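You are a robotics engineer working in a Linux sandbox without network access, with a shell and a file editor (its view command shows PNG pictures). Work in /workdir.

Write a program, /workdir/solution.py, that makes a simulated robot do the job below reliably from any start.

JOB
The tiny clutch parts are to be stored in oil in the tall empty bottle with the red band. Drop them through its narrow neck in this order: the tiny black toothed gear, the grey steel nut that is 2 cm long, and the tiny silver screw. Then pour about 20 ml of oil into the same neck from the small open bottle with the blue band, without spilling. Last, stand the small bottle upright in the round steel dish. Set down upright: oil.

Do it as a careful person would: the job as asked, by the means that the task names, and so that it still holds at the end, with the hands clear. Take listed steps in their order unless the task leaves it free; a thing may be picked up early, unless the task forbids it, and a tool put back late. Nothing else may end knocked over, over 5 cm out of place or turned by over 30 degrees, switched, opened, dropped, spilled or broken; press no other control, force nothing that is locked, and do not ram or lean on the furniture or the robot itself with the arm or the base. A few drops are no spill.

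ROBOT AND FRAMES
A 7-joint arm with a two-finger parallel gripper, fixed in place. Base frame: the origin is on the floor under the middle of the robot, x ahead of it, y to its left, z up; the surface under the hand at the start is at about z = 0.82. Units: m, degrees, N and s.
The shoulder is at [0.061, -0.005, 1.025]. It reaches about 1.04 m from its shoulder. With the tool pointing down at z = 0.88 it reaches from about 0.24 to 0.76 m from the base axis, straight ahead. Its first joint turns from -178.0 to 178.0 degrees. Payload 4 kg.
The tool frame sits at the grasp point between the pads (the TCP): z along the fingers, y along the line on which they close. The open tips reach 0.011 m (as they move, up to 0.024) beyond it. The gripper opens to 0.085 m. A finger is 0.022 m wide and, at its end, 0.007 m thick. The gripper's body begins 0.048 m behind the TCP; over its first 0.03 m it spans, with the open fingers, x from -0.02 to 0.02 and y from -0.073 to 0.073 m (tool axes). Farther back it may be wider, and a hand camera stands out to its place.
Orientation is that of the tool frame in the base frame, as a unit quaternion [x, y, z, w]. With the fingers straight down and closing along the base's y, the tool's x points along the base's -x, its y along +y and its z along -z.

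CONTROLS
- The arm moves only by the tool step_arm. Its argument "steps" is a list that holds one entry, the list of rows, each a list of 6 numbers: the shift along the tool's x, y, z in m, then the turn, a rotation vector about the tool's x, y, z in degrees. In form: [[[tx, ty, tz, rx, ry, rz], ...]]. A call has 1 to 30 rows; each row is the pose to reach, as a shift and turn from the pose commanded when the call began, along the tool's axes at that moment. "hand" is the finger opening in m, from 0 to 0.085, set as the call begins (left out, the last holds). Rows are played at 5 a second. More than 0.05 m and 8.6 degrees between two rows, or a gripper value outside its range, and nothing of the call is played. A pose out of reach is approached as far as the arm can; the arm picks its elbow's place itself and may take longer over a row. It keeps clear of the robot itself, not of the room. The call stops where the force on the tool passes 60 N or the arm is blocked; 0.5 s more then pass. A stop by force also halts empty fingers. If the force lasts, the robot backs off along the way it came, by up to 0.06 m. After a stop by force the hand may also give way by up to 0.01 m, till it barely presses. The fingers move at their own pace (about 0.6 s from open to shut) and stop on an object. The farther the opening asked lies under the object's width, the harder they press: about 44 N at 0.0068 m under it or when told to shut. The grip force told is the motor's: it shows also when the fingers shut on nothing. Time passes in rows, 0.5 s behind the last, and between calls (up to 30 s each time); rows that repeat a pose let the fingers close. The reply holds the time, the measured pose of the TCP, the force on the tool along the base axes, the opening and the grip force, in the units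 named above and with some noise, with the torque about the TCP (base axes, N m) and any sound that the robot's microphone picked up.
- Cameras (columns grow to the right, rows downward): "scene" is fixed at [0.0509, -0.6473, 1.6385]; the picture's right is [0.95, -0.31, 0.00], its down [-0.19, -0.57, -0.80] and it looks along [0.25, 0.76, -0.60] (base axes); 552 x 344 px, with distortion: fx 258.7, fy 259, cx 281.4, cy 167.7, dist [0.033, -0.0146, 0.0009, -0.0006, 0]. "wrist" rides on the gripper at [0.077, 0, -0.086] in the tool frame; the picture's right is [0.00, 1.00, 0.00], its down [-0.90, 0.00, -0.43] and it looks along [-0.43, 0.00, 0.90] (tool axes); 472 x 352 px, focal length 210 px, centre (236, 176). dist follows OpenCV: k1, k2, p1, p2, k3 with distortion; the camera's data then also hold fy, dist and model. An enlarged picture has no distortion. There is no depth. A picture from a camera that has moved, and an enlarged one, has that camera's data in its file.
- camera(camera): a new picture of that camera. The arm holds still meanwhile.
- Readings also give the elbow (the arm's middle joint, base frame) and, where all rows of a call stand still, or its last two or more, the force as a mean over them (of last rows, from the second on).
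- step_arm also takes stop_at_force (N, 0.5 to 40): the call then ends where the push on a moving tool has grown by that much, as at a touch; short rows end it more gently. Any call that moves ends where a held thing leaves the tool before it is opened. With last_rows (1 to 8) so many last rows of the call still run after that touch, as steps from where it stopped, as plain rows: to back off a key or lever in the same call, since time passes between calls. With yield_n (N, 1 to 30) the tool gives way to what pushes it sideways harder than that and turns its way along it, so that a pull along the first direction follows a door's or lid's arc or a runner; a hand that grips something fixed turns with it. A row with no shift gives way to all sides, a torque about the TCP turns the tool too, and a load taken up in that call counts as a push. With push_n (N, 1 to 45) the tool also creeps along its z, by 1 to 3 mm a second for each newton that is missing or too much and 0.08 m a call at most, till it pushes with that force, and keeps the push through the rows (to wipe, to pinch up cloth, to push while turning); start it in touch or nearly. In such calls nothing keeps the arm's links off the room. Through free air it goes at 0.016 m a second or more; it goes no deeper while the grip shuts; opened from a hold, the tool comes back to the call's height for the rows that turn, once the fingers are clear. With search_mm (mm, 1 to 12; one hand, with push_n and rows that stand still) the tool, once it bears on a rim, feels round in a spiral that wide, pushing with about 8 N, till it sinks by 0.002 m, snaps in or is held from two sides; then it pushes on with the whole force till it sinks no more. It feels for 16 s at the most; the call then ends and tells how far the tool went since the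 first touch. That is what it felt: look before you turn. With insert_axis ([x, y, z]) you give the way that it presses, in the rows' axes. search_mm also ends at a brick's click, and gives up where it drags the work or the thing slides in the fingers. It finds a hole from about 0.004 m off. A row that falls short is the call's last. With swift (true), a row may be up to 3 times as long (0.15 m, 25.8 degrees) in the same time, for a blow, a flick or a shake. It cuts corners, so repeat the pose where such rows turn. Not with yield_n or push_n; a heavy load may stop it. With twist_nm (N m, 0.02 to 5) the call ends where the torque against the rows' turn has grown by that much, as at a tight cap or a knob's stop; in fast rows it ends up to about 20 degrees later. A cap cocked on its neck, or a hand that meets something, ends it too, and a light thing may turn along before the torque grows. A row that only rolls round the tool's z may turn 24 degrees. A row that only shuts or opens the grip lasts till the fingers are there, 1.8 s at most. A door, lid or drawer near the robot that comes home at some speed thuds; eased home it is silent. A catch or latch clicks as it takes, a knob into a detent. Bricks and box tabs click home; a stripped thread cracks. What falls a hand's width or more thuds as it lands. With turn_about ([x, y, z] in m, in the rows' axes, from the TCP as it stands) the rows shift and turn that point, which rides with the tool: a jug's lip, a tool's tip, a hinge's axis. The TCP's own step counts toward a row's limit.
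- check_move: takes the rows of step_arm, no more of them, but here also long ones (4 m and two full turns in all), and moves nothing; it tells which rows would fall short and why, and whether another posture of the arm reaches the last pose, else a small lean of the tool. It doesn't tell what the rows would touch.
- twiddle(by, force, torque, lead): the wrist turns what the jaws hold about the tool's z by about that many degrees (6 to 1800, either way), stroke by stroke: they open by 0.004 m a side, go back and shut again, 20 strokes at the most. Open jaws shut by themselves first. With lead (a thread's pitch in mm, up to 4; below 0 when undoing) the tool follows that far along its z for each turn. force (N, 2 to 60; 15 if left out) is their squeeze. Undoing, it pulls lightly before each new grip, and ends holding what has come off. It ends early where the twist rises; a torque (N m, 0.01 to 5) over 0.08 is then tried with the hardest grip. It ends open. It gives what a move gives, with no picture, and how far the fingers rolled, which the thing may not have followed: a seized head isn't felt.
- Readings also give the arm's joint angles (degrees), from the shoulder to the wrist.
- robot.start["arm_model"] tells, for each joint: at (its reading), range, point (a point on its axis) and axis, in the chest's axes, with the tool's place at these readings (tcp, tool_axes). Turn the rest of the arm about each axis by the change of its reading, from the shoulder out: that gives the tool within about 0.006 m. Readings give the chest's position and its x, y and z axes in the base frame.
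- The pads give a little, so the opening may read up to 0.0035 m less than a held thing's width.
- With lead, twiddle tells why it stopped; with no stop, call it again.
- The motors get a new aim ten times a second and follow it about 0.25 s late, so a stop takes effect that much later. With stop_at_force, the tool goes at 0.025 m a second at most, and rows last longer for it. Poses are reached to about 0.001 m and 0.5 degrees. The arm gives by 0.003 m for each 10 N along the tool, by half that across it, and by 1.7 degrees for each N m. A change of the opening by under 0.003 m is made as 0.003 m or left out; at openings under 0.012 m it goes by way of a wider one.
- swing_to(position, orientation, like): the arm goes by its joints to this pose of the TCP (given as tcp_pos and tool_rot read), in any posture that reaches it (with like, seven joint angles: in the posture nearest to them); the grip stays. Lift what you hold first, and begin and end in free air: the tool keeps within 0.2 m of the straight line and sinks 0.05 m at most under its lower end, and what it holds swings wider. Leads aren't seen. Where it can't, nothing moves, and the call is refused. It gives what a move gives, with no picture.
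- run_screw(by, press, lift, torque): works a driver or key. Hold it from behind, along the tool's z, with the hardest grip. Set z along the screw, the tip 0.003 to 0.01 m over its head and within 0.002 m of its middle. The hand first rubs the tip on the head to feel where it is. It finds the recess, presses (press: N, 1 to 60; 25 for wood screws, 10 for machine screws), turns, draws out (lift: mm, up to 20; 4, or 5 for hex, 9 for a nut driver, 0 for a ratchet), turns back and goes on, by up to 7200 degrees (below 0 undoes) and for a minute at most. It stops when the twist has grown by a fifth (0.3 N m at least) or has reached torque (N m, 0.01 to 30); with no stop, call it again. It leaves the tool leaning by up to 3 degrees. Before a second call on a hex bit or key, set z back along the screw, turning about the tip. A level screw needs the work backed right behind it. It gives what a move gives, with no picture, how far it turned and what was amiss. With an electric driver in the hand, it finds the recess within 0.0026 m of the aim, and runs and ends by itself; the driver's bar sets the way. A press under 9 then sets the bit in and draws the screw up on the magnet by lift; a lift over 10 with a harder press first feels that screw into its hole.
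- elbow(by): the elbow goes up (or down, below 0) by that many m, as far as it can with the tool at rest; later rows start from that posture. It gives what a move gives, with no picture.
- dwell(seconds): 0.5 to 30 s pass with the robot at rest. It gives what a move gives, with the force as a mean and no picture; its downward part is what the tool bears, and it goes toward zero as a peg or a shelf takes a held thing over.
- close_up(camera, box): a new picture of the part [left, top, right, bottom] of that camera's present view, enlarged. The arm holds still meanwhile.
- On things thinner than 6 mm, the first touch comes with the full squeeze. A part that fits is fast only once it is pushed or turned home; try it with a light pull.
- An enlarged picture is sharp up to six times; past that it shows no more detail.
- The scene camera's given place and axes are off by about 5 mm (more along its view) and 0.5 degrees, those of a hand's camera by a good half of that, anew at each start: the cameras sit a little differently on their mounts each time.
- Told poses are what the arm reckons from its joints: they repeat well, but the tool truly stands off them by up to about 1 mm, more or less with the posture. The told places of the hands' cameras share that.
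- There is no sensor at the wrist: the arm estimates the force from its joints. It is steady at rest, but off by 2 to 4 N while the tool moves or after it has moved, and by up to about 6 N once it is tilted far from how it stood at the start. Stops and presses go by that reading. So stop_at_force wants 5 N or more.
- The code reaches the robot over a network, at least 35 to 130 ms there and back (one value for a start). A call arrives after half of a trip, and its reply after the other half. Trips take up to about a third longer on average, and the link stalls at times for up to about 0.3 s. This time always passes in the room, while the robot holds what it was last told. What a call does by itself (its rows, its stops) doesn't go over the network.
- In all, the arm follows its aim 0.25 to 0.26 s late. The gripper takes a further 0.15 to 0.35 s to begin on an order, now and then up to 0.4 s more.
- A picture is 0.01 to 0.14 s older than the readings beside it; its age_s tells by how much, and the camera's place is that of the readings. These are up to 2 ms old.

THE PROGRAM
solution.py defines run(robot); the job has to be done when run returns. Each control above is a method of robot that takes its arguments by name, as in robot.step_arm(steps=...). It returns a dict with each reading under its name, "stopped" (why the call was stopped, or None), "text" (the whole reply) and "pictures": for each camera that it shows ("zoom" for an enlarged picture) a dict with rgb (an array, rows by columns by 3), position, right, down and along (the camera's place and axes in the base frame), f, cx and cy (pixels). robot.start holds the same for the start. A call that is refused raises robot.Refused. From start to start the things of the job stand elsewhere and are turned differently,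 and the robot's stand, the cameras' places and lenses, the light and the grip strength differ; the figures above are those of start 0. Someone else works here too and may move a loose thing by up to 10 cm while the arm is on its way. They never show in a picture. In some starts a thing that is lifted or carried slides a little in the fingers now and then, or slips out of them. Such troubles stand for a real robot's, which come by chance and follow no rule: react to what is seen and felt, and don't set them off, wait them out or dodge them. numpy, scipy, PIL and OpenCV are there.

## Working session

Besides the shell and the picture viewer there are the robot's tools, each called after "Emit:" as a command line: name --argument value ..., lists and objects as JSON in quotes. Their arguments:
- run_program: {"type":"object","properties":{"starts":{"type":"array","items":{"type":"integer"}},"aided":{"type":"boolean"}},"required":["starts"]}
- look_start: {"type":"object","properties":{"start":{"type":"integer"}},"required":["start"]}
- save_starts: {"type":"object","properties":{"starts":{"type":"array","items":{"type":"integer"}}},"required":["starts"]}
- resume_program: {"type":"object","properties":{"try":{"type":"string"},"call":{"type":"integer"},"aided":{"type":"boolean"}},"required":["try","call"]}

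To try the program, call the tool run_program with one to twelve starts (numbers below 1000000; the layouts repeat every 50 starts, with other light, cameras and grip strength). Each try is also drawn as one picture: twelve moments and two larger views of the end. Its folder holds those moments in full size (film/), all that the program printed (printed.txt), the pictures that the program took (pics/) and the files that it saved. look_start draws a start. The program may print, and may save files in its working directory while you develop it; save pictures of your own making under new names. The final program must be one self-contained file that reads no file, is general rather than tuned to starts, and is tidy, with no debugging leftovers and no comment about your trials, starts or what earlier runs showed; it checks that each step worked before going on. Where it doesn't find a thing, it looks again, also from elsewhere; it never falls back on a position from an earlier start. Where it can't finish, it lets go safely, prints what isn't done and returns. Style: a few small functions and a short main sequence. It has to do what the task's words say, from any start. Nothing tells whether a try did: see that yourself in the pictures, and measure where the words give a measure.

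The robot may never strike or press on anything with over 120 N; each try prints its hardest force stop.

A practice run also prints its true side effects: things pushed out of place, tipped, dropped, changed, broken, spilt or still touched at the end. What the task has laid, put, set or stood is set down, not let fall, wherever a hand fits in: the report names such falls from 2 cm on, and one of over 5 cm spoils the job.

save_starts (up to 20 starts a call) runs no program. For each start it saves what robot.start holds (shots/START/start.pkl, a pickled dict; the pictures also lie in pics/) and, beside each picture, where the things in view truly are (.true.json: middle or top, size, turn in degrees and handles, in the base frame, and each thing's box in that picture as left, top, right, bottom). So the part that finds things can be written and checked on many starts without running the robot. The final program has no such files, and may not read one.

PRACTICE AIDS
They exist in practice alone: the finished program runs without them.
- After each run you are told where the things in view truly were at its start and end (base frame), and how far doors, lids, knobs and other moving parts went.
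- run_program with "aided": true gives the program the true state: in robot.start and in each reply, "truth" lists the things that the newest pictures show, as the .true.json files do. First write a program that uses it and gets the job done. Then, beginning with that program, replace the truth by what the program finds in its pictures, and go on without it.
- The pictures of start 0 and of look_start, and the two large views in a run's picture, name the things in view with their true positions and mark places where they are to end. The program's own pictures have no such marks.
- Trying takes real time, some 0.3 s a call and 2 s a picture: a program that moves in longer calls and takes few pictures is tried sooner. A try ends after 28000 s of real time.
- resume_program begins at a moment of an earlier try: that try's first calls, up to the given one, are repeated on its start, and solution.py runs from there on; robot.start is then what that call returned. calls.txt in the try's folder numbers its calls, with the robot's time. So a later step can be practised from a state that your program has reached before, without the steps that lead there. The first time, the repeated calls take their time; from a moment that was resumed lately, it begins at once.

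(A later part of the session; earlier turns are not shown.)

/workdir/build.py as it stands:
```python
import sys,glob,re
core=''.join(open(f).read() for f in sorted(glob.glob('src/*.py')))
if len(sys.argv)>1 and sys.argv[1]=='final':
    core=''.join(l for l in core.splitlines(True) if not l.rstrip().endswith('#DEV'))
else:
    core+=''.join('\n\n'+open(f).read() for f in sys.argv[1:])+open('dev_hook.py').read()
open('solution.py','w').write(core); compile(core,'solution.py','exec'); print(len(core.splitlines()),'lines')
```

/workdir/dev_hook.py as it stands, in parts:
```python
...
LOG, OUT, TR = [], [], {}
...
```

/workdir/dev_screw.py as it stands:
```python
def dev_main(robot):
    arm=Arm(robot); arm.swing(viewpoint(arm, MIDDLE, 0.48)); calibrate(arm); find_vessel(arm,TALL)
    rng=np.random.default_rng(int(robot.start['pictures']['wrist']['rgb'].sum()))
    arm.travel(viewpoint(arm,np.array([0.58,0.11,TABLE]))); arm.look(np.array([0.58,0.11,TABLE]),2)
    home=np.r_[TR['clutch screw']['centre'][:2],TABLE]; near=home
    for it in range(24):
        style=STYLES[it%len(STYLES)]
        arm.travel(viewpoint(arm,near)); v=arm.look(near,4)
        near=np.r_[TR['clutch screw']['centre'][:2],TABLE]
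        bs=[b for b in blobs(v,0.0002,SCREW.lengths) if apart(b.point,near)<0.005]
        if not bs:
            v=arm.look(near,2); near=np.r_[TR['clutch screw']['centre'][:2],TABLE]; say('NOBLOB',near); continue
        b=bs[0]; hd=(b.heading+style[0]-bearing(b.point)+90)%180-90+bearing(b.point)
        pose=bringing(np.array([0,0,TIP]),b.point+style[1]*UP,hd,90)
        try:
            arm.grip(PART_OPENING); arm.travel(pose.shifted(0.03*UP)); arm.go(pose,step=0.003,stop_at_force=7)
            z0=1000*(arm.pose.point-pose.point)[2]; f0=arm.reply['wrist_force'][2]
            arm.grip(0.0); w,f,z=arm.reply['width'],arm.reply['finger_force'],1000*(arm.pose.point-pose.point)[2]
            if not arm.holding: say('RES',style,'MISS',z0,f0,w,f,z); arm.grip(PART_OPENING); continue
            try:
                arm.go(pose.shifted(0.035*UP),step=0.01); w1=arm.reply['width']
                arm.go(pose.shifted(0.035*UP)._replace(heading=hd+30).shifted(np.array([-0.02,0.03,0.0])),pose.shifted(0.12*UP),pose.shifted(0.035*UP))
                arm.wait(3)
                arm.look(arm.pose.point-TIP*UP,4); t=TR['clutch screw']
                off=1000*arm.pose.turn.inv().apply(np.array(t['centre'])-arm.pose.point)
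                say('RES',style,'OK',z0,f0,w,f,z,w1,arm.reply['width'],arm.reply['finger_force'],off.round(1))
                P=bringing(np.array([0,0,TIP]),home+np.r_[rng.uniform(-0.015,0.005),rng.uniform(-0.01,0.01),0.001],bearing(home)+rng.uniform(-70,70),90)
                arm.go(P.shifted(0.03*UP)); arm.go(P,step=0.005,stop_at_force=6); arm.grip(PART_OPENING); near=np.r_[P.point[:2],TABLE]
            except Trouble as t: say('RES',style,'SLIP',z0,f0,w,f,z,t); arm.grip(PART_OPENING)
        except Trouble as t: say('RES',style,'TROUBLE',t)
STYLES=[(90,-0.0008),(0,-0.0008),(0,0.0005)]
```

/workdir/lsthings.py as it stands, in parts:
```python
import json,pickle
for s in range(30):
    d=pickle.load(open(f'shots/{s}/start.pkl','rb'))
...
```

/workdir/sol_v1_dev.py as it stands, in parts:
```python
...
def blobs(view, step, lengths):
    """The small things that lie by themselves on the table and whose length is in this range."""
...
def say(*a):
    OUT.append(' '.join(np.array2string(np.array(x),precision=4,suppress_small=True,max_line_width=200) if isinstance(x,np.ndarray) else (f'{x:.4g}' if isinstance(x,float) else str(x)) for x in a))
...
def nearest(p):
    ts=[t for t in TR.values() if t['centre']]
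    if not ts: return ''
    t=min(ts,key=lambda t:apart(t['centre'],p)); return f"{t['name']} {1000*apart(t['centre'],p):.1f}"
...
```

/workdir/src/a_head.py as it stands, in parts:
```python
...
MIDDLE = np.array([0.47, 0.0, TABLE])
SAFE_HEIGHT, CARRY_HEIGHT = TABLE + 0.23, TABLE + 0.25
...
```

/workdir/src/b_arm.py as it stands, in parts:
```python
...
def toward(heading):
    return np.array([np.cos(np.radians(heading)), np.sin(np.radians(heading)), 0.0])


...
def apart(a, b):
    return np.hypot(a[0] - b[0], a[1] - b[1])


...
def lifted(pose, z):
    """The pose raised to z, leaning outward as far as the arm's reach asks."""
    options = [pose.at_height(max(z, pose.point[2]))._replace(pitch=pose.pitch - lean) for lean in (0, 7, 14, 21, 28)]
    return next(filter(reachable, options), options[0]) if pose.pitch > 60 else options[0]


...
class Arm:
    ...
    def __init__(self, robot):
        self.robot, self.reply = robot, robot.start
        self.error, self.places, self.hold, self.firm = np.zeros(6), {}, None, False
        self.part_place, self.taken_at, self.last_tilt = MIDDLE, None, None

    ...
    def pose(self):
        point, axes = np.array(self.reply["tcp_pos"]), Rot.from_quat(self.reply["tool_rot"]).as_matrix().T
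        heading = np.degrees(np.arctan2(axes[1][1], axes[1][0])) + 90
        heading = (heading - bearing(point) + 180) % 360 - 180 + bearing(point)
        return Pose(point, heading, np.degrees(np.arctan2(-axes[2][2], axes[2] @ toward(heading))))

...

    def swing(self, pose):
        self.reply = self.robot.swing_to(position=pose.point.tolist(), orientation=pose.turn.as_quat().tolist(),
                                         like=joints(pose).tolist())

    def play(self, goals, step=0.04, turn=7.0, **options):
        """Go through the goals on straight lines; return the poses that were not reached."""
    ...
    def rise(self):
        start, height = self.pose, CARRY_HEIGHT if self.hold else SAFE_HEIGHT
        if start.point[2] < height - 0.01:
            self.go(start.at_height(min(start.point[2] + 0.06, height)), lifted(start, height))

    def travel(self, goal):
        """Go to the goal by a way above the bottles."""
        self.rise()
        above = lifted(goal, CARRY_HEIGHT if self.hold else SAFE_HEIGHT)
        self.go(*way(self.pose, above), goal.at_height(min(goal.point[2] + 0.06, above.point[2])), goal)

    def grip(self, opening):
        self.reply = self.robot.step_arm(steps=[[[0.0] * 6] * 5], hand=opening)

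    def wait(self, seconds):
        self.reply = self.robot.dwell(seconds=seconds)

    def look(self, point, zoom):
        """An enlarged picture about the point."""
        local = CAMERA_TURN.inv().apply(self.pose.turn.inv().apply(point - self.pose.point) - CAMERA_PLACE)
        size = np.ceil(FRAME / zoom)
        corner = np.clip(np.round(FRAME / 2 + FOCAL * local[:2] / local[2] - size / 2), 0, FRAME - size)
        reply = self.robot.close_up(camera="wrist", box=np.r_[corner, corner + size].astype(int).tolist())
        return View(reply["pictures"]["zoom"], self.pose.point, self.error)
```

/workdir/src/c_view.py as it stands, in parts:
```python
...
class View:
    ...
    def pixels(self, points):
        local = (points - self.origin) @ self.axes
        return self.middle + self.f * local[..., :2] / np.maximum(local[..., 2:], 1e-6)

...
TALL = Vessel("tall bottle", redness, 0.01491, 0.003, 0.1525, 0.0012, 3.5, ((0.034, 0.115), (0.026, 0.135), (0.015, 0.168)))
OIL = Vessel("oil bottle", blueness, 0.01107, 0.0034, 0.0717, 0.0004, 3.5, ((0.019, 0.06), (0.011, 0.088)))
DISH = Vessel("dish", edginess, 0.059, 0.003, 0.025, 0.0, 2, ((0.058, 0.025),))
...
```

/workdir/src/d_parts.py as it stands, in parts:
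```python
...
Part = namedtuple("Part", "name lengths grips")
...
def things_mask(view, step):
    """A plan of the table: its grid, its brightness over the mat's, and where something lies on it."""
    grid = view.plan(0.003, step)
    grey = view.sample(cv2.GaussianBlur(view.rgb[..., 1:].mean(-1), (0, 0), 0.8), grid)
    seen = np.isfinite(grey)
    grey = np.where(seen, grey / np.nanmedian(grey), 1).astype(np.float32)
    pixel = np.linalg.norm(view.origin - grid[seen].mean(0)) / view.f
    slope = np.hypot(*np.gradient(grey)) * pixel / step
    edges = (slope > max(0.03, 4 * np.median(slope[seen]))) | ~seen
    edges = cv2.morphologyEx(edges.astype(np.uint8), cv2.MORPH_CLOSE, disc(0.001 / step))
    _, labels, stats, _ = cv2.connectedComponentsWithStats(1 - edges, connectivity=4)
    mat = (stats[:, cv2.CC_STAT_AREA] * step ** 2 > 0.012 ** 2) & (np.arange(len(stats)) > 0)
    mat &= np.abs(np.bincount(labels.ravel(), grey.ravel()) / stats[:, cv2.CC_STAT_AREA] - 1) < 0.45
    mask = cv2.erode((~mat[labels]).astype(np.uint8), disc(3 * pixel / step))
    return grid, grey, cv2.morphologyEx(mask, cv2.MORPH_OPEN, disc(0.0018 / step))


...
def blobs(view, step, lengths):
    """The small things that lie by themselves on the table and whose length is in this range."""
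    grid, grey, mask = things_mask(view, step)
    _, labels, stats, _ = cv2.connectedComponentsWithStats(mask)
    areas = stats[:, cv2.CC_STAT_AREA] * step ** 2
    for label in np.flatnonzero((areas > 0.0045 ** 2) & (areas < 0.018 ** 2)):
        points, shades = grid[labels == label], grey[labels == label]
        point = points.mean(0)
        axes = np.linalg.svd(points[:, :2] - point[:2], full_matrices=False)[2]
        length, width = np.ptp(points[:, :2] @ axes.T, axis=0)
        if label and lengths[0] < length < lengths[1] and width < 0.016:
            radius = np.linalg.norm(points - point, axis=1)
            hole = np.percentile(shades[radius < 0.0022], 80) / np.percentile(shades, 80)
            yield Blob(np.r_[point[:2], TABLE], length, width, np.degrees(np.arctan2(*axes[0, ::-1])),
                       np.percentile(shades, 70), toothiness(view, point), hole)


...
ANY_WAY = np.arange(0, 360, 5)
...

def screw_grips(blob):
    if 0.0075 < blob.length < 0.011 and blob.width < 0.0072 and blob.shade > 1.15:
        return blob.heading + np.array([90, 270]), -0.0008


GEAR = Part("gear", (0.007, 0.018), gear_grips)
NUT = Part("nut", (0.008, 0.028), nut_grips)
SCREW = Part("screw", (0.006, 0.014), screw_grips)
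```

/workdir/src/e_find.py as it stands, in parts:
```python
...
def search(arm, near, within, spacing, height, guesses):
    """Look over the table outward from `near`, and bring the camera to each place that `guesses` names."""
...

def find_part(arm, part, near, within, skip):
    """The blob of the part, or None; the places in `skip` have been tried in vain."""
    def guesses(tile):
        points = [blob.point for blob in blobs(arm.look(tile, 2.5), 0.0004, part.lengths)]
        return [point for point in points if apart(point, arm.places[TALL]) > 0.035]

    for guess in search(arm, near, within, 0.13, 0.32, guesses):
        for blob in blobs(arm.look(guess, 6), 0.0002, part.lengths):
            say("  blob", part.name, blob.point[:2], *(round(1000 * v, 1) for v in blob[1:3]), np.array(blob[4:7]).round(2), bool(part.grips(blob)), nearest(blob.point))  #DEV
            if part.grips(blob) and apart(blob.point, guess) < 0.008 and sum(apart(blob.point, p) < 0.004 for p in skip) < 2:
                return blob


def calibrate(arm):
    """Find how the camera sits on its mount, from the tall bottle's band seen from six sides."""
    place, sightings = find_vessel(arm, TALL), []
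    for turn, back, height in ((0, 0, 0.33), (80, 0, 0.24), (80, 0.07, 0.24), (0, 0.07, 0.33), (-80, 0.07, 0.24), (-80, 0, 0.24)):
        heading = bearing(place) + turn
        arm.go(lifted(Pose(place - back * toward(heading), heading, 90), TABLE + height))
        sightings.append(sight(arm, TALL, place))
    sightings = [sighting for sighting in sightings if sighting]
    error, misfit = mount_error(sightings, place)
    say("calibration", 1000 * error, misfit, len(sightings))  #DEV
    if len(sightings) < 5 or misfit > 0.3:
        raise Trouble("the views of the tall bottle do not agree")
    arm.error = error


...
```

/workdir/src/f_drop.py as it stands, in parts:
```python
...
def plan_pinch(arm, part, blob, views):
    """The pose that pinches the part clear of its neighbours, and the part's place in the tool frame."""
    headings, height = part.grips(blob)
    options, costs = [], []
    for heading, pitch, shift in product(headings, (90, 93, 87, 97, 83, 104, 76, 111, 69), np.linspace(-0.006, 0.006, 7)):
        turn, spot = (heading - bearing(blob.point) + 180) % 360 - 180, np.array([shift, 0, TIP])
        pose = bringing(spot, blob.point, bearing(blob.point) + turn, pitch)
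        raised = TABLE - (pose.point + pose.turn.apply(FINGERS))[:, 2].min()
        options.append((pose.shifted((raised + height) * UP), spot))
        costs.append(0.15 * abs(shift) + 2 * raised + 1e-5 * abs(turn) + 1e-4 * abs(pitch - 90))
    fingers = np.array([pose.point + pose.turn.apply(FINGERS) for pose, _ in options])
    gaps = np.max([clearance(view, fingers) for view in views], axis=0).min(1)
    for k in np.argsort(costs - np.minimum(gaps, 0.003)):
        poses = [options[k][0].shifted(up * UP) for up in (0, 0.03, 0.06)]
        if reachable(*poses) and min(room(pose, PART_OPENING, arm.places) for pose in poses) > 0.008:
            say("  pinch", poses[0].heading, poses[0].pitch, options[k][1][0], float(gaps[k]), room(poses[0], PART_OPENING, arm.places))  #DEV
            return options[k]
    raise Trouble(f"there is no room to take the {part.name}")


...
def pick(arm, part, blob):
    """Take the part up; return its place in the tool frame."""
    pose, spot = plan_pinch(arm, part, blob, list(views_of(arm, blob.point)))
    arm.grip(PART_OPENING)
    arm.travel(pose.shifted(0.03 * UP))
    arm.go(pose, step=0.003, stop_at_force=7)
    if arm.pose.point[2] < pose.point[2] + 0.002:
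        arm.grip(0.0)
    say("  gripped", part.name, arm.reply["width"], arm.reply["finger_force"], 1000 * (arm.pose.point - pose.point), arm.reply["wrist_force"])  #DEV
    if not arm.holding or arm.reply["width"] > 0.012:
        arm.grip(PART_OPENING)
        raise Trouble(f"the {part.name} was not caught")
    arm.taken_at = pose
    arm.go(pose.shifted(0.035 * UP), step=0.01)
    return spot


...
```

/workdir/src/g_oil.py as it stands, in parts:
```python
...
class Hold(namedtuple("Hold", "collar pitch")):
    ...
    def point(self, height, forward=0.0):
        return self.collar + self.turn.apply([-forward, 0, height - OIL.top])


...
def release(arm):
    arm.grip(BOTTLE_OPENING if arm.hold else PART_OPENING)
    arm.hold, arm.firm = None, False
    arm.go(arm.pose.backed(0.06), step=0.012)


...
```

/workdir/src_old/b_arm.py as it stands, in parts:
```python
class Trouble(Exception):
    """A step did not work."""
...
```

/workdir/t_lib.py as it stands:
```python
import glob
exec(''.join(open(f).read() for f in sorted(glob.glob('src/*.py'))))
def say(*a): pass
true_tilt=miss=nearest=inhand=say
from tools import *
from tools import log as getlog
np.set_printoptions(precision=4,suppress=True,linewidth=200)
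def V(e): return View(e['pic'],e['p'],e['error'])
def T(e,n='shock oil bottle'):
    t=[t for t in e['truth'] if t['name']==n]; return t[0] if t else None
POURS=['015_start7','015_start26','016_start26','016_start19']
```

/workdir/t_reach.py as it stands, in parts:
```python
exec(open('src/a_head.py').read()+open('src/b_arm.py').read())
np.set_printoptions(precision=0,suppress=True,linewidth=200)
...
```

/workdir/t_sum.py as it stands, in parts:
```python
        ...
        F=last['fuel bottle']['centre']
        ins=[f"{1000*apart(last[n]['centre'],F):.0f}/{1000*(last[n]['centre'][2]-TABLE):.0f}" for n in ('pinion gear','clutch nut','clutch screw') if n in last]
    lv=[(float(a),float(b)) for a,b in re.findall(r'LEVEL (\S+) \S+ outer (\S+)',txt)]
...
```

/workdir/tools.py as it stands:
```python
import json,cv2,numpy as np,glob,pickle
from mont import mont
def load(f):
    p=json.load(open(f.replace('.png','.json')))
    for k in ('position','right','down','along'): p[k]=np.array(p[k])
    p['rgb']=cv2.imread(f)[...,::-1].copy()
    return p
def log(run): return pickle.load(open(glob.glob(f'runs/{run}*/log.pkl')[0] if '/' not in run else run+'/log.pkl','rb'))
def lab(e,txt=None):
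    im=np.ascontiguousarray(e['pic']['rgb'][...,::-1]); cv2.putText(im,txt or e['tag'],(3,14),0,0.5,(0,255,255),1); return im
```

```bash
cd /workdir && python - <<'E'
from t_lib import *
ims=[]
for r,idx in (('025_start21',(-2,-4,-16,-18)),('025_start20',(-2,-4))):
    L=getlog('runs/'+r)
    for i in idx:
        e=L[i]; v=V(e); t=T(e,'clutch screw')
        print(r,e['n'],e['pic']['f'],t and (t['centre'],t['tilt']))
        if not t: continue
        for step in (0.0002,0.0004):
            for b in blobs(v,step,(0.003,0.014)):
                if apart(b.point,t['centre'])<0.006: print('   ',step,np.array(b[1:]).round(4))
        p=v.pixels(np.array(t['centre'])).astype(int); im=e['pic']['rgb'][max(0,p[1]-30):p[1]+30,max(0,p[0]-30):p[0]+30]
        ims.append(cv2.resize(im,(240,240),interpolation=cv2.INTER_CUBIC))
cv2.imwrite('m.png',np.hstack(ims)[...,::-1])
E
```

```text
025_start21 196 838.0 ([0.625, 0.112, 0.824], 90)
    0.0002 [ 0.0059  0.0059 62.3627  2.1081  0.0154  1.02  ]
    0.0004 [   0.0066    0.0062 -111.772     2.0887    0.014     1.0265]
025_start21 193 838.0 ([0.625, 0.112, 0.824], 90)
    0.0002 [ 0.0058  0.0056 11.0261  2.0589  0.0138  1.0121]
    0.0004 [ 0.006   0.006  -0.4106  2.0459  0.0219  1.0195]
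025_start21 164 838.0 ([0.63, 0.124, 0.824], 90)
    0.0002 [  0.0061   0.0058 -46.9197   2.0025   0.0123   1.0029]
    0.0004 [  0.0064   0.006  -65.552    1.996    0.0106   1.0055]
025_start21 161 838.0 ([0.63, 0.124, 0.824], 90)
    0.0002 [  0.006    0.0058 -25.3265   2.088    0.0149   1.0201]
    0.0004 [  0.0064   0.0062 -14.5175   2.0713   0.0165   1.0258]
025_start20 136 838.0 ([0.622, 0.113, 0.824], 90)
    0.0002 [  0.0051   0.005  -70.3701   2.113    0.0592   1.0078]
    0.0004 [  0.0058   0.0054 -65.8245   2.0912   0.0557   1.0186]
025_start20 133 838.0 ([0.622, 0.113, 0.824], 90)
    0.0002 [ 0.0052  0.0051 12.6962  2.1166  0.0323  1.0081]
    0.0004 [   0.0059    0.0058 -111.7371    2.0828    0.0402    1.0154]
```

View /workdir/m.png

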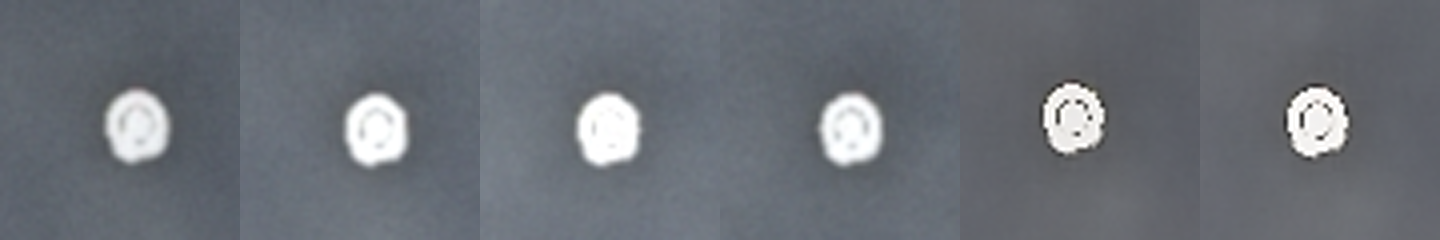

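```bash
cd /workdir && sed -i 's/(areas > 0.0045 \*\* 2)/(areas > 0.0038 ** 2)/' src/d_parts.py && cat > t_small.py <<'E'
from t_lib import *
import sys,collections
from multiprocessing import Pool
def job(r):
    L=getlog(r); out=[]; TRU={}
    for e in L:
        for t in e['truth']:
            if t['centre']: TRU[(t['name'],round(t['centre'][0],2),round(t['centre'][1],2))]=t
    for e in L:
        if not (e['tag'].startswith('guesses<search<find_part') or e['tag'].startswith('find_part')): continue
        step=0.0004 if e['tag'].startswith('gu') else 0.0002
        for b in blobs(V(e),step,(0.004,0.0075)):
            t=min(TRU.values(),key=lambda t:apart(t['centre'],b.point))
            if b.width>0.004: out.append((t['name'],round(1000*apart(t['centre'],b.point),-1),step,b.length*1000,b.width*1000,b.shade,b.hole))
    return out
if __name__=='__main__':
    with Pool(2) as p: R=sum(p.map(job,sorted(sum((glob.glob(f'runs/{a}*') for a in sys.argv[1:]),[]))),[])
    G=collections.defaultdict(list)
    for r in R: G[r[:3]].append(r[3:])
    for k,v in sorted(G.items(),key=lambda kv:-len(kv[1]))[:25]:
        v=np.array(v); print(k,len(v),v.min(0).round(1),v.max(0).round(1))
E
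time python t_small.py 024_start2[0-9] 022_start1
```

```text
('front right suspension arm', np.float64(40.0), 0.0002) 16 [5.4 5.2 1.8 1. ] [6.2 5.9 2.6 1. ]
('front left suspension arm', np.float64(40.0), 0.0002) 13 [5.4 5.  1.  1. ] [6.8 5.6 3.2 1. ]
('front left tie rod', np.float64(40.0), 0.0002) 9 [6.6 6.5 2.4 0.9] [7.3 7.1 2.6 1. ]
('front left suspension arm', np.float64(50.0), 0.0002) 6 [5.  4.2 0.9 1. ] [6.7 5.6 1.1 1. ]
('front right suspension arm', np.float64(50.0), 0.0002) 5 [5.1 4.4 1.  1. ] [5.6 5.1 1.2 1. ]
('front left suspension arm', np.float64(20.0), 0.0004) 4 [6.8 4.5 0.5 1.1] [7.4 5.3 0.8 1.2]
('front left steering knuckle', np.float64(20.0), 0.0004) 4 [6.4 6.1 1.7 1.1] [7.1 6.9 1.8 1.1]
('front right tie rod', np.float64(40.0), 0.0004) 4 [6.6 6.4 2.5 0.9] [6.9 6.7 2.5 0.9]
('body mount', np.float64(10.0), 0.0004) 2 [6.8 5.3 1.2 0.8] [7.3 5.4 1.2 0.9]
('front right tie rod', np.float64(40.0), 0.0002) 2 [5.9 4.6 1.1 0.9] [7.1 6.9 2.4 0.9]
('front right steering knuckle', np.float64(0.0), 0.0002) 2 [5.8 4.7 1.7 1.1] [6.6 5.9 1.8 1.1]
('front left suspension arm', np.float64(50.0), 0.0004) 2 [6.7 4.3 1.9 1. ] [7.  4.4 2.  1. ]
('front foam wheel', np.float64(30.0), 0.0002) 2 [5.6 4.1 0.8 0.9] [5.8 4.3 0.9 0.9]
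('front right tie rod', np.float64(30.0), 0.0002) 2 [4.8 4.7 1.  0.9] [4.9 4.8 1.1 0.9]
('receiver switch', np.float64(40.0), 0.0002) 2 [6.5 4.6 0.9 0.9] [6.5 4.8 0.9 0.9]
('bench scale tare button', np.float64(50.0), 0.0004) 2 [6.3 4.9 1.  1. ] [7.5 5.2 1.  1. ]
('clutch nut', np.float64(90.0), 0.0004) 1 [5.7 4.1 1.1 1. ] [5.7 4.1 1.1 1. ]
('rear belt pulley', np.float64(20.0), 0.0004) 1 [7.3 4.1 1.3 1. ] [7.3 4.1 1.3 1. ]
('rear left suspension arm', np.float64(0.0), 0.0004) 1 [4.8 4.4 1.4 1.1] [4.8 4.4 1.4 1.1]
('receiver switch', np.float64(10.0), 0.0004) 1 [6.4 5.6 1.5 1.1] [6.4 5.6 1.5 1.1]
('front belt pulley', np.float64(20.0), 0.0002) 1 [5.3 5.2 0.6 1. ] [5.3 5.2 0.6 1. ]
('front right suspension arm', np.float64(60.0), 0.0002) 1 [6.6 6.5 1.  1.1] [6.6 6.5 1.  1.1]
('body mount', np.float64(30.0), 0.0002) 1 [4.9 4.9 1.1 1. ] [4.9 4.9 1.1 1. ]
('steel parts dish', np.float64(60.0), 0.0004) 1 [5.3 4.  1.2 1. ] [5.3 4.  1.2 1. ]
('front left tie rod', np.float64(30.0), 0.0004) 1 [7.4 7.2 2.1 1. ] [7.4 7.2 2.1 1. ]
real	0m26.225s
user	0m34.809s
sys	0m3.874s
```

```bash
cd /workdir && python - <<'E'
s=open('src/d_parts.py').read()
a=s.index('def screw_grips'); b=s.index('GEAR = Part')
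s=s[:a]+'''def screw_grips(blob):
    if 0.0075 < blob.length < 0.011 and 0.0045 < blob.width < 0.0072 and blob.shade > 1.15:
        return blob.heading + np.array([0, 180]), -0.0008
    if blob.length < 0.0065 and blob.width > 0.0045 and blob.shade > 1.5:
        return ANY_WAY, -0.0008


'''+s[b:]
s=s.replace('Part("screw", (0.006, 0.014)','Part("screw", (0.0045, 0.014)')
open('src/d_parts.py','w').write(s)
E
cat > t_mat.py <<'E'
from t_lib import *
import t_lib,sys,collections,inspect
from multiprocessing import Pool
src=open('src/d_parts.py').read()
NS={}
for A in (0.012,0.02,0.03):
    ns=dict(vars(t_lib)); exec(src.replace('> 0.012 ** 2',f'> {A} ** 2'),ns); NS[A]=ns
NAMES={'gear':'pinion gear','nut':'clutch nut','screw':'clutch screw'}
def job(r):
    L=getlog(r); C=collections.Counter(); last={}
    for e in L:
        for t in e['truth']:
            if t['centre']: last[t['name']]=t
        if not (e['tag'].startswith('guesses<search<find_part') or e['tag'].startswith('find_part')): continue
        step=0.0004 if e['tag'].startswith('gu') else 0.0002; v=V(e)
        for A,ns in NS.items():
            B=list(ns['blobs'](v,step,(0.0045,0.028)))
            for part in (ns['GEAR'],ns['NUT'],ns['SCREW']):
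                t=last.get(NAMES[part.name])
                for b in B:
                    if part.lengths[0]<b.length<part.lengths[1] and (step>0.0003 or part.grips(b)):
                        C[(step,part.name,bool(t and apart(t['centre'],b.point)<0.006),A)]+=1
    return C
if __name__=='__main__':
    with Pool(2) as p: C=sum(p.map(job,sorted(sum((glob.glob(f'runs/{a}*') for a in sys.argv[1:]),[]))),collections.Counter())
    for k in sorted({k[:3] for k in C}): print(k,[C[k+(A,)] for A in NS])
E
time python t_mat.py 024 022
```

```text
(0.0002, 'gear', False) [5, 2, 1]
(0.0002, 'gear', True) [26, 26, 26]
(0.0002, 'nut', False) [25, 2, 1]
(0.0002, 'nut', True) [64, 64, 34]
(0.0002, 'screw', False) [34, 30, 24]
(0.0002, 'screw', True) [116, 116, 116]
(0.0004, 'gear', False) [460, 430, 375]
(0.0004, 'gear', True) [25, 25, 25]
(0.0004, 'nut', False) [463, 431, 398]
(0.0004, 'nut', True) [51, 44, 20]
(0.0004, 'screw', False) [342, 321, 270]
(0.0004, 'screw', True) [123, 123, 123]
real	2m4.540s
user	3m24.079s
sys	0m10.385s
```

```bash
cd /workdir
grep -h "blob.* True" runs/0{19,20,22,24}*/log.txt | grep -v -E "blob gear.*pinion gear|blob nut.*clutch nut|blob screw.*clutch screw" | wc -l; grep -c -E "blob.* True (front|body|rear|rec|bench|exh|thr|cup|fly)" runs/0{19,20,22,24}*/log.txt | grep -v ":0"
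python - <<'E'
s=open('src/e_find.py').read()
a=s.index('def find_part'); b=s.index('def calibrate')
s=s[:a]+'''def find_part(arm, part, near, within, skip):
    """The blob of the part, or None; the places in `skip` have been tried in vain."""
    def guesses(tile):
        points = [blob.point for blob in blobs(arm.look(tile, 2.5), 0.0004, part.lengths)]
        points = [point for point in points if apart(point, arm.places[TALL]) > 0.035 and apart(point, near) < within]
        return sorted(points, key=lambda point: apart(point, near))

    for guess in search(arm, near, within, 0.13, 0.32, guesses):
        for blob in blobs(arm.look(guess, 6), 0.0002, part.lengths):
            say("  blob", part.name, blob.point[:2], *(round(1000 * v, 1) for v in blob[1:3]), np.array(blob[4:7]).round(2), bool(part.grips(blob)), nearest(blob.point))  #DEV
            if part.grips(blob) and apart(blob.point, guess) < 0.008 and sum(apart(blob.point, p) < 0.004 for p in skip) < 4:
                return blob


'''+s[b:]
open('src/e_find.py','w').write(s)
s=open('src/f_drop.py').read()
s=s.replace('''        costs.append(0.15 * abs(shift) + 2 * raised + 1e-5 * abs(turn) + 1e-4 * abs(pitch - 90))
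''','''        hindered = sum((toward(heading) @ toward(p.heading)) ** 6 for p in arm.blocked if apart(p.point, pose.point) < 0.03)
        costs.append(0.15 * abs(shift) + 2 * raised + 1e-5 * abs(turn) + 1e-4 * abs(pitch - 90) + 0.004 * hindered)
''')
s=s.replace('''    if arm.pose.point[2] < pose.point[2] + 0.002:
        arm.grip(0.0)
''','''    if arm.pose.point[2] > pose.point[2] + 0.002:
        arm.blocked.append(pose)
        raise Trouble(f"the hand met something above the {part.name}")
    arm.grip(0.0)
''')
open('src/f_drop.py','w').write(s)
s=open('src/b_arm.py').read()
s=s.replace("self.part_place, self.taken_at, self.last_tilt = MIDDLE, None, None","self.part_place, self.blocked, self.taken_at, self.last_tilt = MIDDLE, [], None, None")
open('src/b_arm.py','w').write(s)
s=open('dev_screw.py').read()
s=s.replace("arm.grip(0.0); w,f,z","arm.grip(style[2]); w,f,z").replace("STYLES=[(90,-0.0008),(0,-0.0008),(0,0.0005)]","STYLES=[(0,-0.0008,0.0),(0,-0.0008,0.003),(0,-0.0018,0.0)]").replace("range(24)","range(30)")
s=s.replace("if not arm.holding: say('RES',style,'MISS'","if not arm.holding or w<0.0038: say('RES',style,'MISS'")
s=s.replace("say('RES',style,'OK',z0,f0,w,f,z,w1,","say('RES',style,'OK' if off[2]<30 else 'LOST','st' if b.length<0.0068 else '',z0,f0,w,f,z,w1,")
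open('dev_screw.py','w').write(s)
E
python build.py dev_screw.py
```

```text
19
runs/024_start21/log.txt:4
runs/024_start28/log.txt:14
976 lines
```

Emit:
run_program --starts '[21,23,20,9]' --aided true

```text
start 21: the program ran to its end; ended at 880 s after 419 calls; force stops 0; side effects: none; picture: runs/026_start21/film.png
truly, at the start (base frame, m): fuel bottle middle [0.436, -0.185, 0.904], turned -72.0 degrees; shock oil bottle middle [0.436, 0.354, 0.864], turned -64.0 degrees; steel parts dish middle [0.592, -0.298, 0.832], turned 146.0 degrees
truly, at the end (base frame, m): pinion gear middle [0.704, 0.089, 0.824], turned -90.0 degrees; fuel bottle middle [0.436, -0.185, 0.904], turned -72.0 degrees; clutch nut middle [0.719, 0.105, 0.83], turned -80.0 degrees; clutch screw middle [0.633, 0.116, 0.822], turned -145.0 degrees; shock oil bottle middle [0.436, 0.354, 0.864], turned -64.0 degrees; steel parts dish middle [0.592, -0.298, 0.832], turned 146.0 degrees; exhaust coupler middle [0.705, 0.165, 0.833], turned -90.0 degrees; exhaust coupler middle [0.717, 0.15, 0.833], turned -90.0 degrees; clutch shoe middle [0.719, 0.073, 0.822], turned -54.0 degrees; exhaust coupler middle [0.731, 0.133, 0.833], turned -90.0 degrees; clutch shoe middle [0.717, 0.046, 0.822], turned -51.0 degrees; front foam wheel middle [0.666, 0.223, 0.85], turned -57.0 degrees; flywheel middle [0.745, 0.097, 0.826], turned -54.0 degrees; cup washer middle [0.733, 0.051, 0.821], turned -90.0 degrees; thrust ring middle [0.742, 0.034, 0.821], turned -90.0 degrees; front left suspension arm middle [0.702, 0.239, 0.841], turned to -0.0 degrees (shut 0.0, open 4.0)
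truly, parts that move: front left suspension arm turns from 0 (shut) to 4 (open) degrees: -0 at the start, -0 to -0 on the way, -0 at the end; tank lid turns from 0 (shut) to 85 (open) degrees: -0 at the start, -0 to -0 on the way, -0 at the end; front right suspension arm turns from 0 (shut) to 4 (open) degrees: -0 at the start, -0 to -0 on the way, -0 at the end

start 23: the program ran to its end; ended at 841 s after 393 calls; force stops 0; side effects: none; picture: runs/026_start23/film.png
truly, at the start (base frame, m): fuel bottle middle [0.317, 0.024, 0.904], turned -16.0 degrees; shock oil bottle middle [0.516, 0.248, 0.864], turned 165.0 degrees; steel parts dish middle [0.566, -0.208, 0.832], turned -75.0 degrees; front foam wheel middle [0.616, 0.173, 0.85], turned -57.0 degrees; front left suspension arm middle [0.652, 0.189, 0.841], turned to -0.0 degrees (shut 0.0, open 4.0)
truly, at the end (base frame, m): pinion gear middle [0.654, 0.039, 0.824], turned -90.0 degrees; fuel bottle middle [0.317, 0.024, 0.904], turned -16.0 degrees; clutch nut middle [0.669, 0.054, 0.83], turned -80.0 degrees; clutch screw middle [0.582, 0.068, 0.822], turned -116.0 degrees; shock oil bottle middle [0.516, 0.248, 0.864], turned 165.0 degrees; steel parts dish middle [0.566, -0.208, 0.832], turned -75.0 degrees; exhaust coupler middle [0.655, 0.115, 0.833], turned -90.0 degrees; exhaust coupler middle [0.667, 0.1, 0.833], turned -90.0 degrees; exhaust coupler middle [0.681, 0.083, 0.833], turned -90.0 degrees; wheel nut middle [0.608, 0.168, 0.85], turned -57.0 degrees; clutch shoe middle [0.669, 0.022, 0.822], turned -54.0 degrees; front foam wheel middle [0.616, 0.173, 0.85], turned -57.0 degrees; front left axle middle [0.616, 0.172, 0.85], turned to -1.0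 degrees (shut 0.0, open 360.0); front belt pulley middle [0.671, 0.137, 0.842], turned to 1.4 degrees (shut 0.0, open 360.0); clutch shoe middle [0.667, -0.004, 0.822], turned -51.0 degrees; flywheel middle [0.695, 0.046, 0.826], turned -54.0 degrees
truly, parts that move: front left suspension arm turns from 0 (shut) to 4 (open) degrees: -0 at the start, -0 to -0 on the way, -0 at the end; front belt pulley turns from 0 (shut) to 360 (open) degrees: 1.4 at the start, 1.4 to 1.4 on the way, 1.4 at the end; tank lid turns from 0 (shut) to 85 (open) degrees: -0 at the start, -0 to -0 on the way, -0 at the end; front left steering knuckle turns from -18 (shut) to 18 (open) degrees: -0 at the start, -0 to -0 on the way, -0 at the end; front left tie rod turns from -20 (shut) to 20 (open) degrees: 0 at the start, 0 to 0 on the way, 0 at the end; front left axle turns from 0 (shut) to 360 (open) degrees: -1 at the start, -1 to -1 on the way, -1 at the end

start 20: the program ran to its end; ended at 924 s after 436 calls; force stops 0; side effects: none; picture: runs/026_start20/film.png
truly, at the start (base frame, m): fuel bottle middle [0.409, 0.092, 0.904], turned -46.0 degrees; shock oil bottle middle [0.571, 0.353, 0.864], turned 66.0 degrees; steel parts dish middle [0.592, -0.29, 0.832], turned 36.0 degrees
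truly, at the end (base frame, m): pinion gear middle [0.704, 0.089, 0.824], turned -90.0 degrees; fuel bottle middle [0.409, 0.092, 0.904], turned -46.0 degrees; clutch nut middle [0.719, 0.104, 0.83], turned -80.0 degrees; clutch screw middle [0.633, 0.098, 0.822], turned -136.0 degrees; shock oil bottle middle [0.571, 0.353, 0.864], turned 66.0 degrees; steel parts dish middle [0.592, -0.29, 0.832], turned 36.0 degrees; exhaust coupler middle [0.705, 0.165, 0.833], turned -90.0 degrees; exhaust coupler middle [0.717, 0.15, 0.833], turned -90.0 degrees; wheel nut middle [0.658, 0.218, 0.85], turned -57.0 degrees; exhaust coupler middle [0.731, 0.133, 0.833], turned -90.0 degrees; clutch shoe middle [0.719, 0.072, 0.822], turned -54.0 degrees; front foam wheel middle [0.666, 0.223, 0.85], turned -57.0 degrees; front belt pulley middle [0.721, 0.187, 0.842], turned to 1.4 degrees (shut 0.0, open 360.0); front left steering knuckle middle [0.674, 0.228, 0.85], turned to -0.0 degrees (shut -18.0, open 18.0); clutch shoe middle [0.717, 0.046, 0.822], turned -51.0 degrees; flywheel middle [0.745, 0.096, 0.826], turned -54.0 degrees
truly, parts that move: tank lid turns from 0 (shut) to 85 (open) degrees: -0 at the start, -0 to -0 on the way, -0 at the end; rear belt pulley turns from 0 (shut) to 360 (open) degrees: 1.9 at the start, 1.9 to 1.9 on the way, 1.9 at the end; front belt pulley turns from 0 (shut) to 360 (open) degrees: 1.4 at the start, 1.4 to 1.4 on the way, 1.4 at the end; front left steering knuckle turns from -18 (shut) to 18 (open) degrees: -0 at the start, -0 to -0 on the way, -0 at the end

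start 9: the program ran to its end; ended at 870 s after 398 calls; force stops 0; side effects: none; picture: runs/026_start9/film.png
truly, at the start (base frame, m): fuel bottle middle [0.362, -0.001, 0.904], turned 35.0 degrees; shock oil bottle middle [0.49, 0.172, 0.864], turned -4.0 degrees; steel parts dish middle [0.548, -0.445, 0.832], turned -15.0 degrees; front foam wheel middle [0.616, 0.173, 0.85], turned -57.0 degrees
truly, at the end (base frame, m): pinion gear middle [0.654, 0.039, 0.824], turned -90.0 degrees; fuel bottle middle [0.362, -0.001, 0.904], turned 35.0 degrees; clutch nut middle [0.669, 0.055, 0.83], turned -80.0 degrees; clutch screw middle [0.569, 0.057, 0.822], turned 146.0 degrees; shock oil bottle middle [0.49, 0.172, 0.864], turned -4.0 degrees; steel parts dish middle [0.548, -0.445, 0.832], turned -15.0 degrees; exhaust coupler middle [0.655, 0.115, 0.833], turned -90.0 degrees; clutch shoe middle [0.669, 0.023, 0.822], turned -54.0 degrees; exhaust coupler middle [0.667, 0.1, 0.833], turned -90.0 degrees; exhaust coupler middle [0.681, 0.083, 0.833], turned -90.0 degrees; clutch shoe middle [0.667, -0.004, 0.822], turned -51.0 degrees; wheel nut middle [0.608, 0.168, 0.85], turned -57.0 degrees; front foam wheel middle [0.616, 0.173, 0.85], turned -57.0 degrees; front left axle middle [0.616, 0.173, 0.85], turned to -1.0 degrees (shut 0.0, open 360.0); flywheel middle [0.695, 0.047, 0.826], turned -54.0 degrees; battery box lid middle [0.717, 0.111, 0.86], turned -57.0 degrees
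truly, parts that move: front belt pulley turns from 0 (shut) to 360 (open) degrees: 1.4 at the start, 1.4 to 1.4 on the way, 1.4 at the end; front left suspension arm turns from 0 (shut) to 4 (open) degrees: -0 at the start, -0 to -0 on the way, -0 at the end; tank lid turns from 0 (shut) to 85 (open) degrees: -0 at the start, -0 to -0 on the way, -0 at the end; front left axle turns from 0 (shut) to 360 (open) degrees: -1 at the start, -1 to -1 on the way, -1 at the end
```

```bash
cd /workdir && cat > t_res.py <<'E'
import glob,re,sys,collections
C=collections.defaultdict(list)
for f in sorted(glob.glob(f'runs/{sys.argv[1]}*/log.txt')):
    s=f.split('/')[1][9:]
    for l in open(f):
        m=re.match(r'RES (\(.*?\)) (\w+)(.*)',l)
        if m:
            st,res,rest=m.groups(); o=re.search(r'\[(.*)\]',rest)
            if res=='OK':
                x,y,z=map(float,o.group(1).split()); f_=float(rest.split('[')[0].split()[-1])
                res='ok' if abs(x)<3 and z>14 and f_>10 else f'ok({x:.0f},{z:.0f},{f_:.0f}N)'
            C[st].append((s,res+('*' if ' st ' in rest else '')))
        elif 'NOBLOB' in l: print(s,l.strip())
for k,v in C.items(): print(k,len(v),dict(collections.Counter(r for s,r in v if r.rstrip('*')=='ok')),[f'{s}:{r}' for s,r in v if r.rstrip('*')!='ok'])
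E
python t_res.py 026
```

```text
21 NOBLOB [0.585 0.212 0.82 ]
(0, -0.0008, 0.0) 40 {'ok': 31} ['20:ok(6,19,33N)', '21:ok(6,18,28N)', '21:MISS', '21:ok(-3,16,27N)', '21:ok(-2,13,28N)', '23:MISS', '23:ok(-3,23,29N)', '9:ok(-1,22,7N)', '9:ok(-3,21,18N)']
(0, -0.0008, 0.003) 40 {'ok': 25} ['23:SLIP', '23:SLIP', '23:SLIP', '23:SLIP', '23:SLIP', '9:ok(-2,22,6N)', '9:ok(-3,19,6N)', '9:MISS', '9:MISS', '9:MISS', '9:MISS', '9:ok(-2,22,7N)', '9:MISS', '9:MISS', '9:MISS']
(0, -0.0018, 0.0) 40 {'ok': 30} ['20:ok(-6,2,32N)', '20:SLIP', '21:ok(-1,12,28N)', '21:SLIP', '23:MISS', '23:SLIP', '23:MISS', '23:SLIP', '23:ok(-3,22,7N)', '9:ok(-5,3,17N)']
```

```bash
cd /workdir; python - <<'E'
from t_lib import *
L=getlog('runs/024_start21')
for e in L:
    if 240<e['n']<275: print(e['n'],e['tag'][:30],e['p'],np.round(e['joints']))
E
sed -n '255,268p' runs/024_start21/calls.txt | cut -c1-220
```

```text
243 find_part<store_part<attempt [0.8171 0.2391 1.0265] [  4.  57. -49.  38.  47.  66. -16.]
246 find_part<store_part<attempt [0.8279 0.2173 1.0266] [  4.  58. -50.  36.  48.  68. -16.]
249 guesses<search<find_part<store [0.3001 0.0922 1.0544] [ -79.   16. -114.  110.   14.   77.  -18.]
251 guesses<search<find_part<store [ 0.5571 -0.1232  1.0518] [-42.  39. -58.  66.  32.  91. -23.]
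253 guesses<search<find_part<store [0.5693 0.3364 1.0546] [ 19.  53. -58.  35.  44. 104. -16.]
255 guesses<search<find_part<store [ 0.2949 -0.0075  1.054 ] [-72. -17. -51. 112. -13.  79.  23.]
257 find_part<store_part<attempt [ 0.2181 -0.0429  1.0533] [-83. -29. -34. 120. -16.  85.  39.]
259 guesses<search<find_part<store [0.3121 0.2012 1.0534] [-79. -37. -72. 101. -35.  91.  48.]
261 guesses<search<find_part<store [ 0.428  -0.1183  1.0531] [-146.  -37.  -86.   91.  -37.   92.   43.]
263 guesses<search<find_part<store [0.4435 0.329  1.0537] [-107.  -45. -100.   68.  -45.   99.   35.]
269 guesses<search<find_part<store [0.5554 0.1006 1.0527] [ 9. 28. -5. 69.  2. 84. -2.]
271 find_part<store_part<attempt [0.5552 0.1018 1.0537] [ 9. 28. -5. 69.  2. 84. -2.]
273 views_of<pick<store_part<attem [0.5555 0.102  1.0533] [ 9. 28. -5. 69.  2. 84. -1.]
255 380.1 s close_up
256 383.0 s step_arm
257 383.1 s close_up
258 386.7 s step_arm
259 386.8 s close_up
260 390.4 s step_arm
261 390.5 s close_up
262 394.6 s step_arm
263 394.8 s close_up
264 399.3 s step_arm
265 400.3 s step_arm
266 401.3 s step_arm
267 410.2 s swing_to
268 413.7 s step_arm
```

```bash
cd /workdir && python - <<'E'
from t_lib import *
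import collections
for r in sorted(glob.glob('runs/02[24]*')):
    L=getlog(r); G=collections.defaultdict(lambda:0)
    for e in L:
        k='pour' if re.search('pour|stand|track|dose',e['tag']) else 'rest' if (re:=__import__('re')) else 0
        G[k]=max(G[k],abs(e['joints'][2]))
    print(r[5:],{k:round(v) for k,v in G.items()},end='; ')
E
```

```text
Traceback (most recent call last):
  File "<stdin>", line 6, in <module>
NameError: name 're' is not defined. Did you mean: 'r'? Or did you forget to import 're'?
```

```bash
cd /workdir && python - <<'E'
from t_lib import *
import collections,re
for r in sorted(glob.glob('runs/02[24]*')):
    L=getlog(r); G=collections.defaultdict(lambda:0)
    for e in L:
        k='pour' if re.search('pour|stand|track|dose|level',e['tag']) else 'rest'
        G[k]=max(G[k],abs(e['joints'][2]))
    print(r[5:],[round(v) for k,v in G.items()],end='; ')
E
```

```text
022_start10 [31, 34]; 022_start11 [25, 74]; 022_start12 [30, 30]; 022_start14 [34, 60]; 022_start16 [21, 30]; 022_start17 [29, 40]; 022_start18 [22, 27]; 022_start19 [25, 46]; 022_start2 [32, 38]; 022_start4 [36, 38]; 022_start5 [19, 26]; 022_start9 [24, 30]; 024_start20 [32, 28]; 024_start21 [114, 31]; 024_start23 [34, 46]; 024_start24 [23, 29]; 024_start25 [27, 108]; 024_start26 [18, 106]; 024_start28 [36]; 024_start29 [18, 30]; 024_start52 [33, 79]; 024_start53 [25, 25]; 024_start55 [19, 27]; 024_start72 [24, 36]; 
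```

```bash
cd /workdir && python - <<'E'
s=open('src/b_arm.py').read()
s=s.replace('''    def swing(self, pose):
        self.reply''','''    def swing(self, pose):
        """Go to the pose by the joints, from high above the bottles, and end with the elbow up."""
        self.play([lifted(self.pose, CARRY_HEIGHT)])
        self.reply''')
s=s.replace('''        self.rise()
        above =''','''        self.rise()
        if abs(self.reply["joint angles"][2]) > 45 and not self.holding:
            self.swing(lifted(self.pose, CARRY_HEIGHT))
        above =''')
s=s.replace('''    def wait(self, seconds):
        self.reply = self.robot.dwell(seconds=seconds)

''','')
open('src/b_arm.py','w').write(s)
s=open('dev_hook.py').read()
s=s.replace("ARM=[]\n","ARM=[]\ndef _wait(self,seconds): self.reply=self.robot.dwell(seconds=seconds)\nArm.wait=_wait\n")
open('dev_hook.py','w').write(s)
E
cat > dev_inject.py <<'E'
# pretend that the vessels were moved: corrupt the noted places at chosen moments
_cnt={}
def _shift(arm,v,d,why):
    a=np.random.default_rng(len(OUT)).uniform(0,360); arm.places[v]=arm.places[v]+d*toward(a); say('INJECT',why,v.name,d,a)
def _wrap(name,when,v,d,after=False):
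    f=globals()[name]; key=(name,when,v.name)
    def g(arm,*a,**k):
        _cnt[key]=_cnt.get(key,0)+1
        if _cnt[key]==when and not after: _shift(arm,v,d,name)
        r=f(arm,*a,**k)
        if _cnt[key]==when and after: _shift(arm,v,d,name)
        return r
    globals()[name]=g
_wrap('drop',1,TALL,0.09); _wrap('drop',2,TALL,0.02); _wrap('drop',3,TALL,0.05)
_wrap('take_bottle',1,OIL,0.09); _wrap('tilt_to',1,TALL,0.012); _wrap('stand_in_dish',1,DISH,0.09)
E
python build.py dev_inject.py
```

```text
963 lines
```

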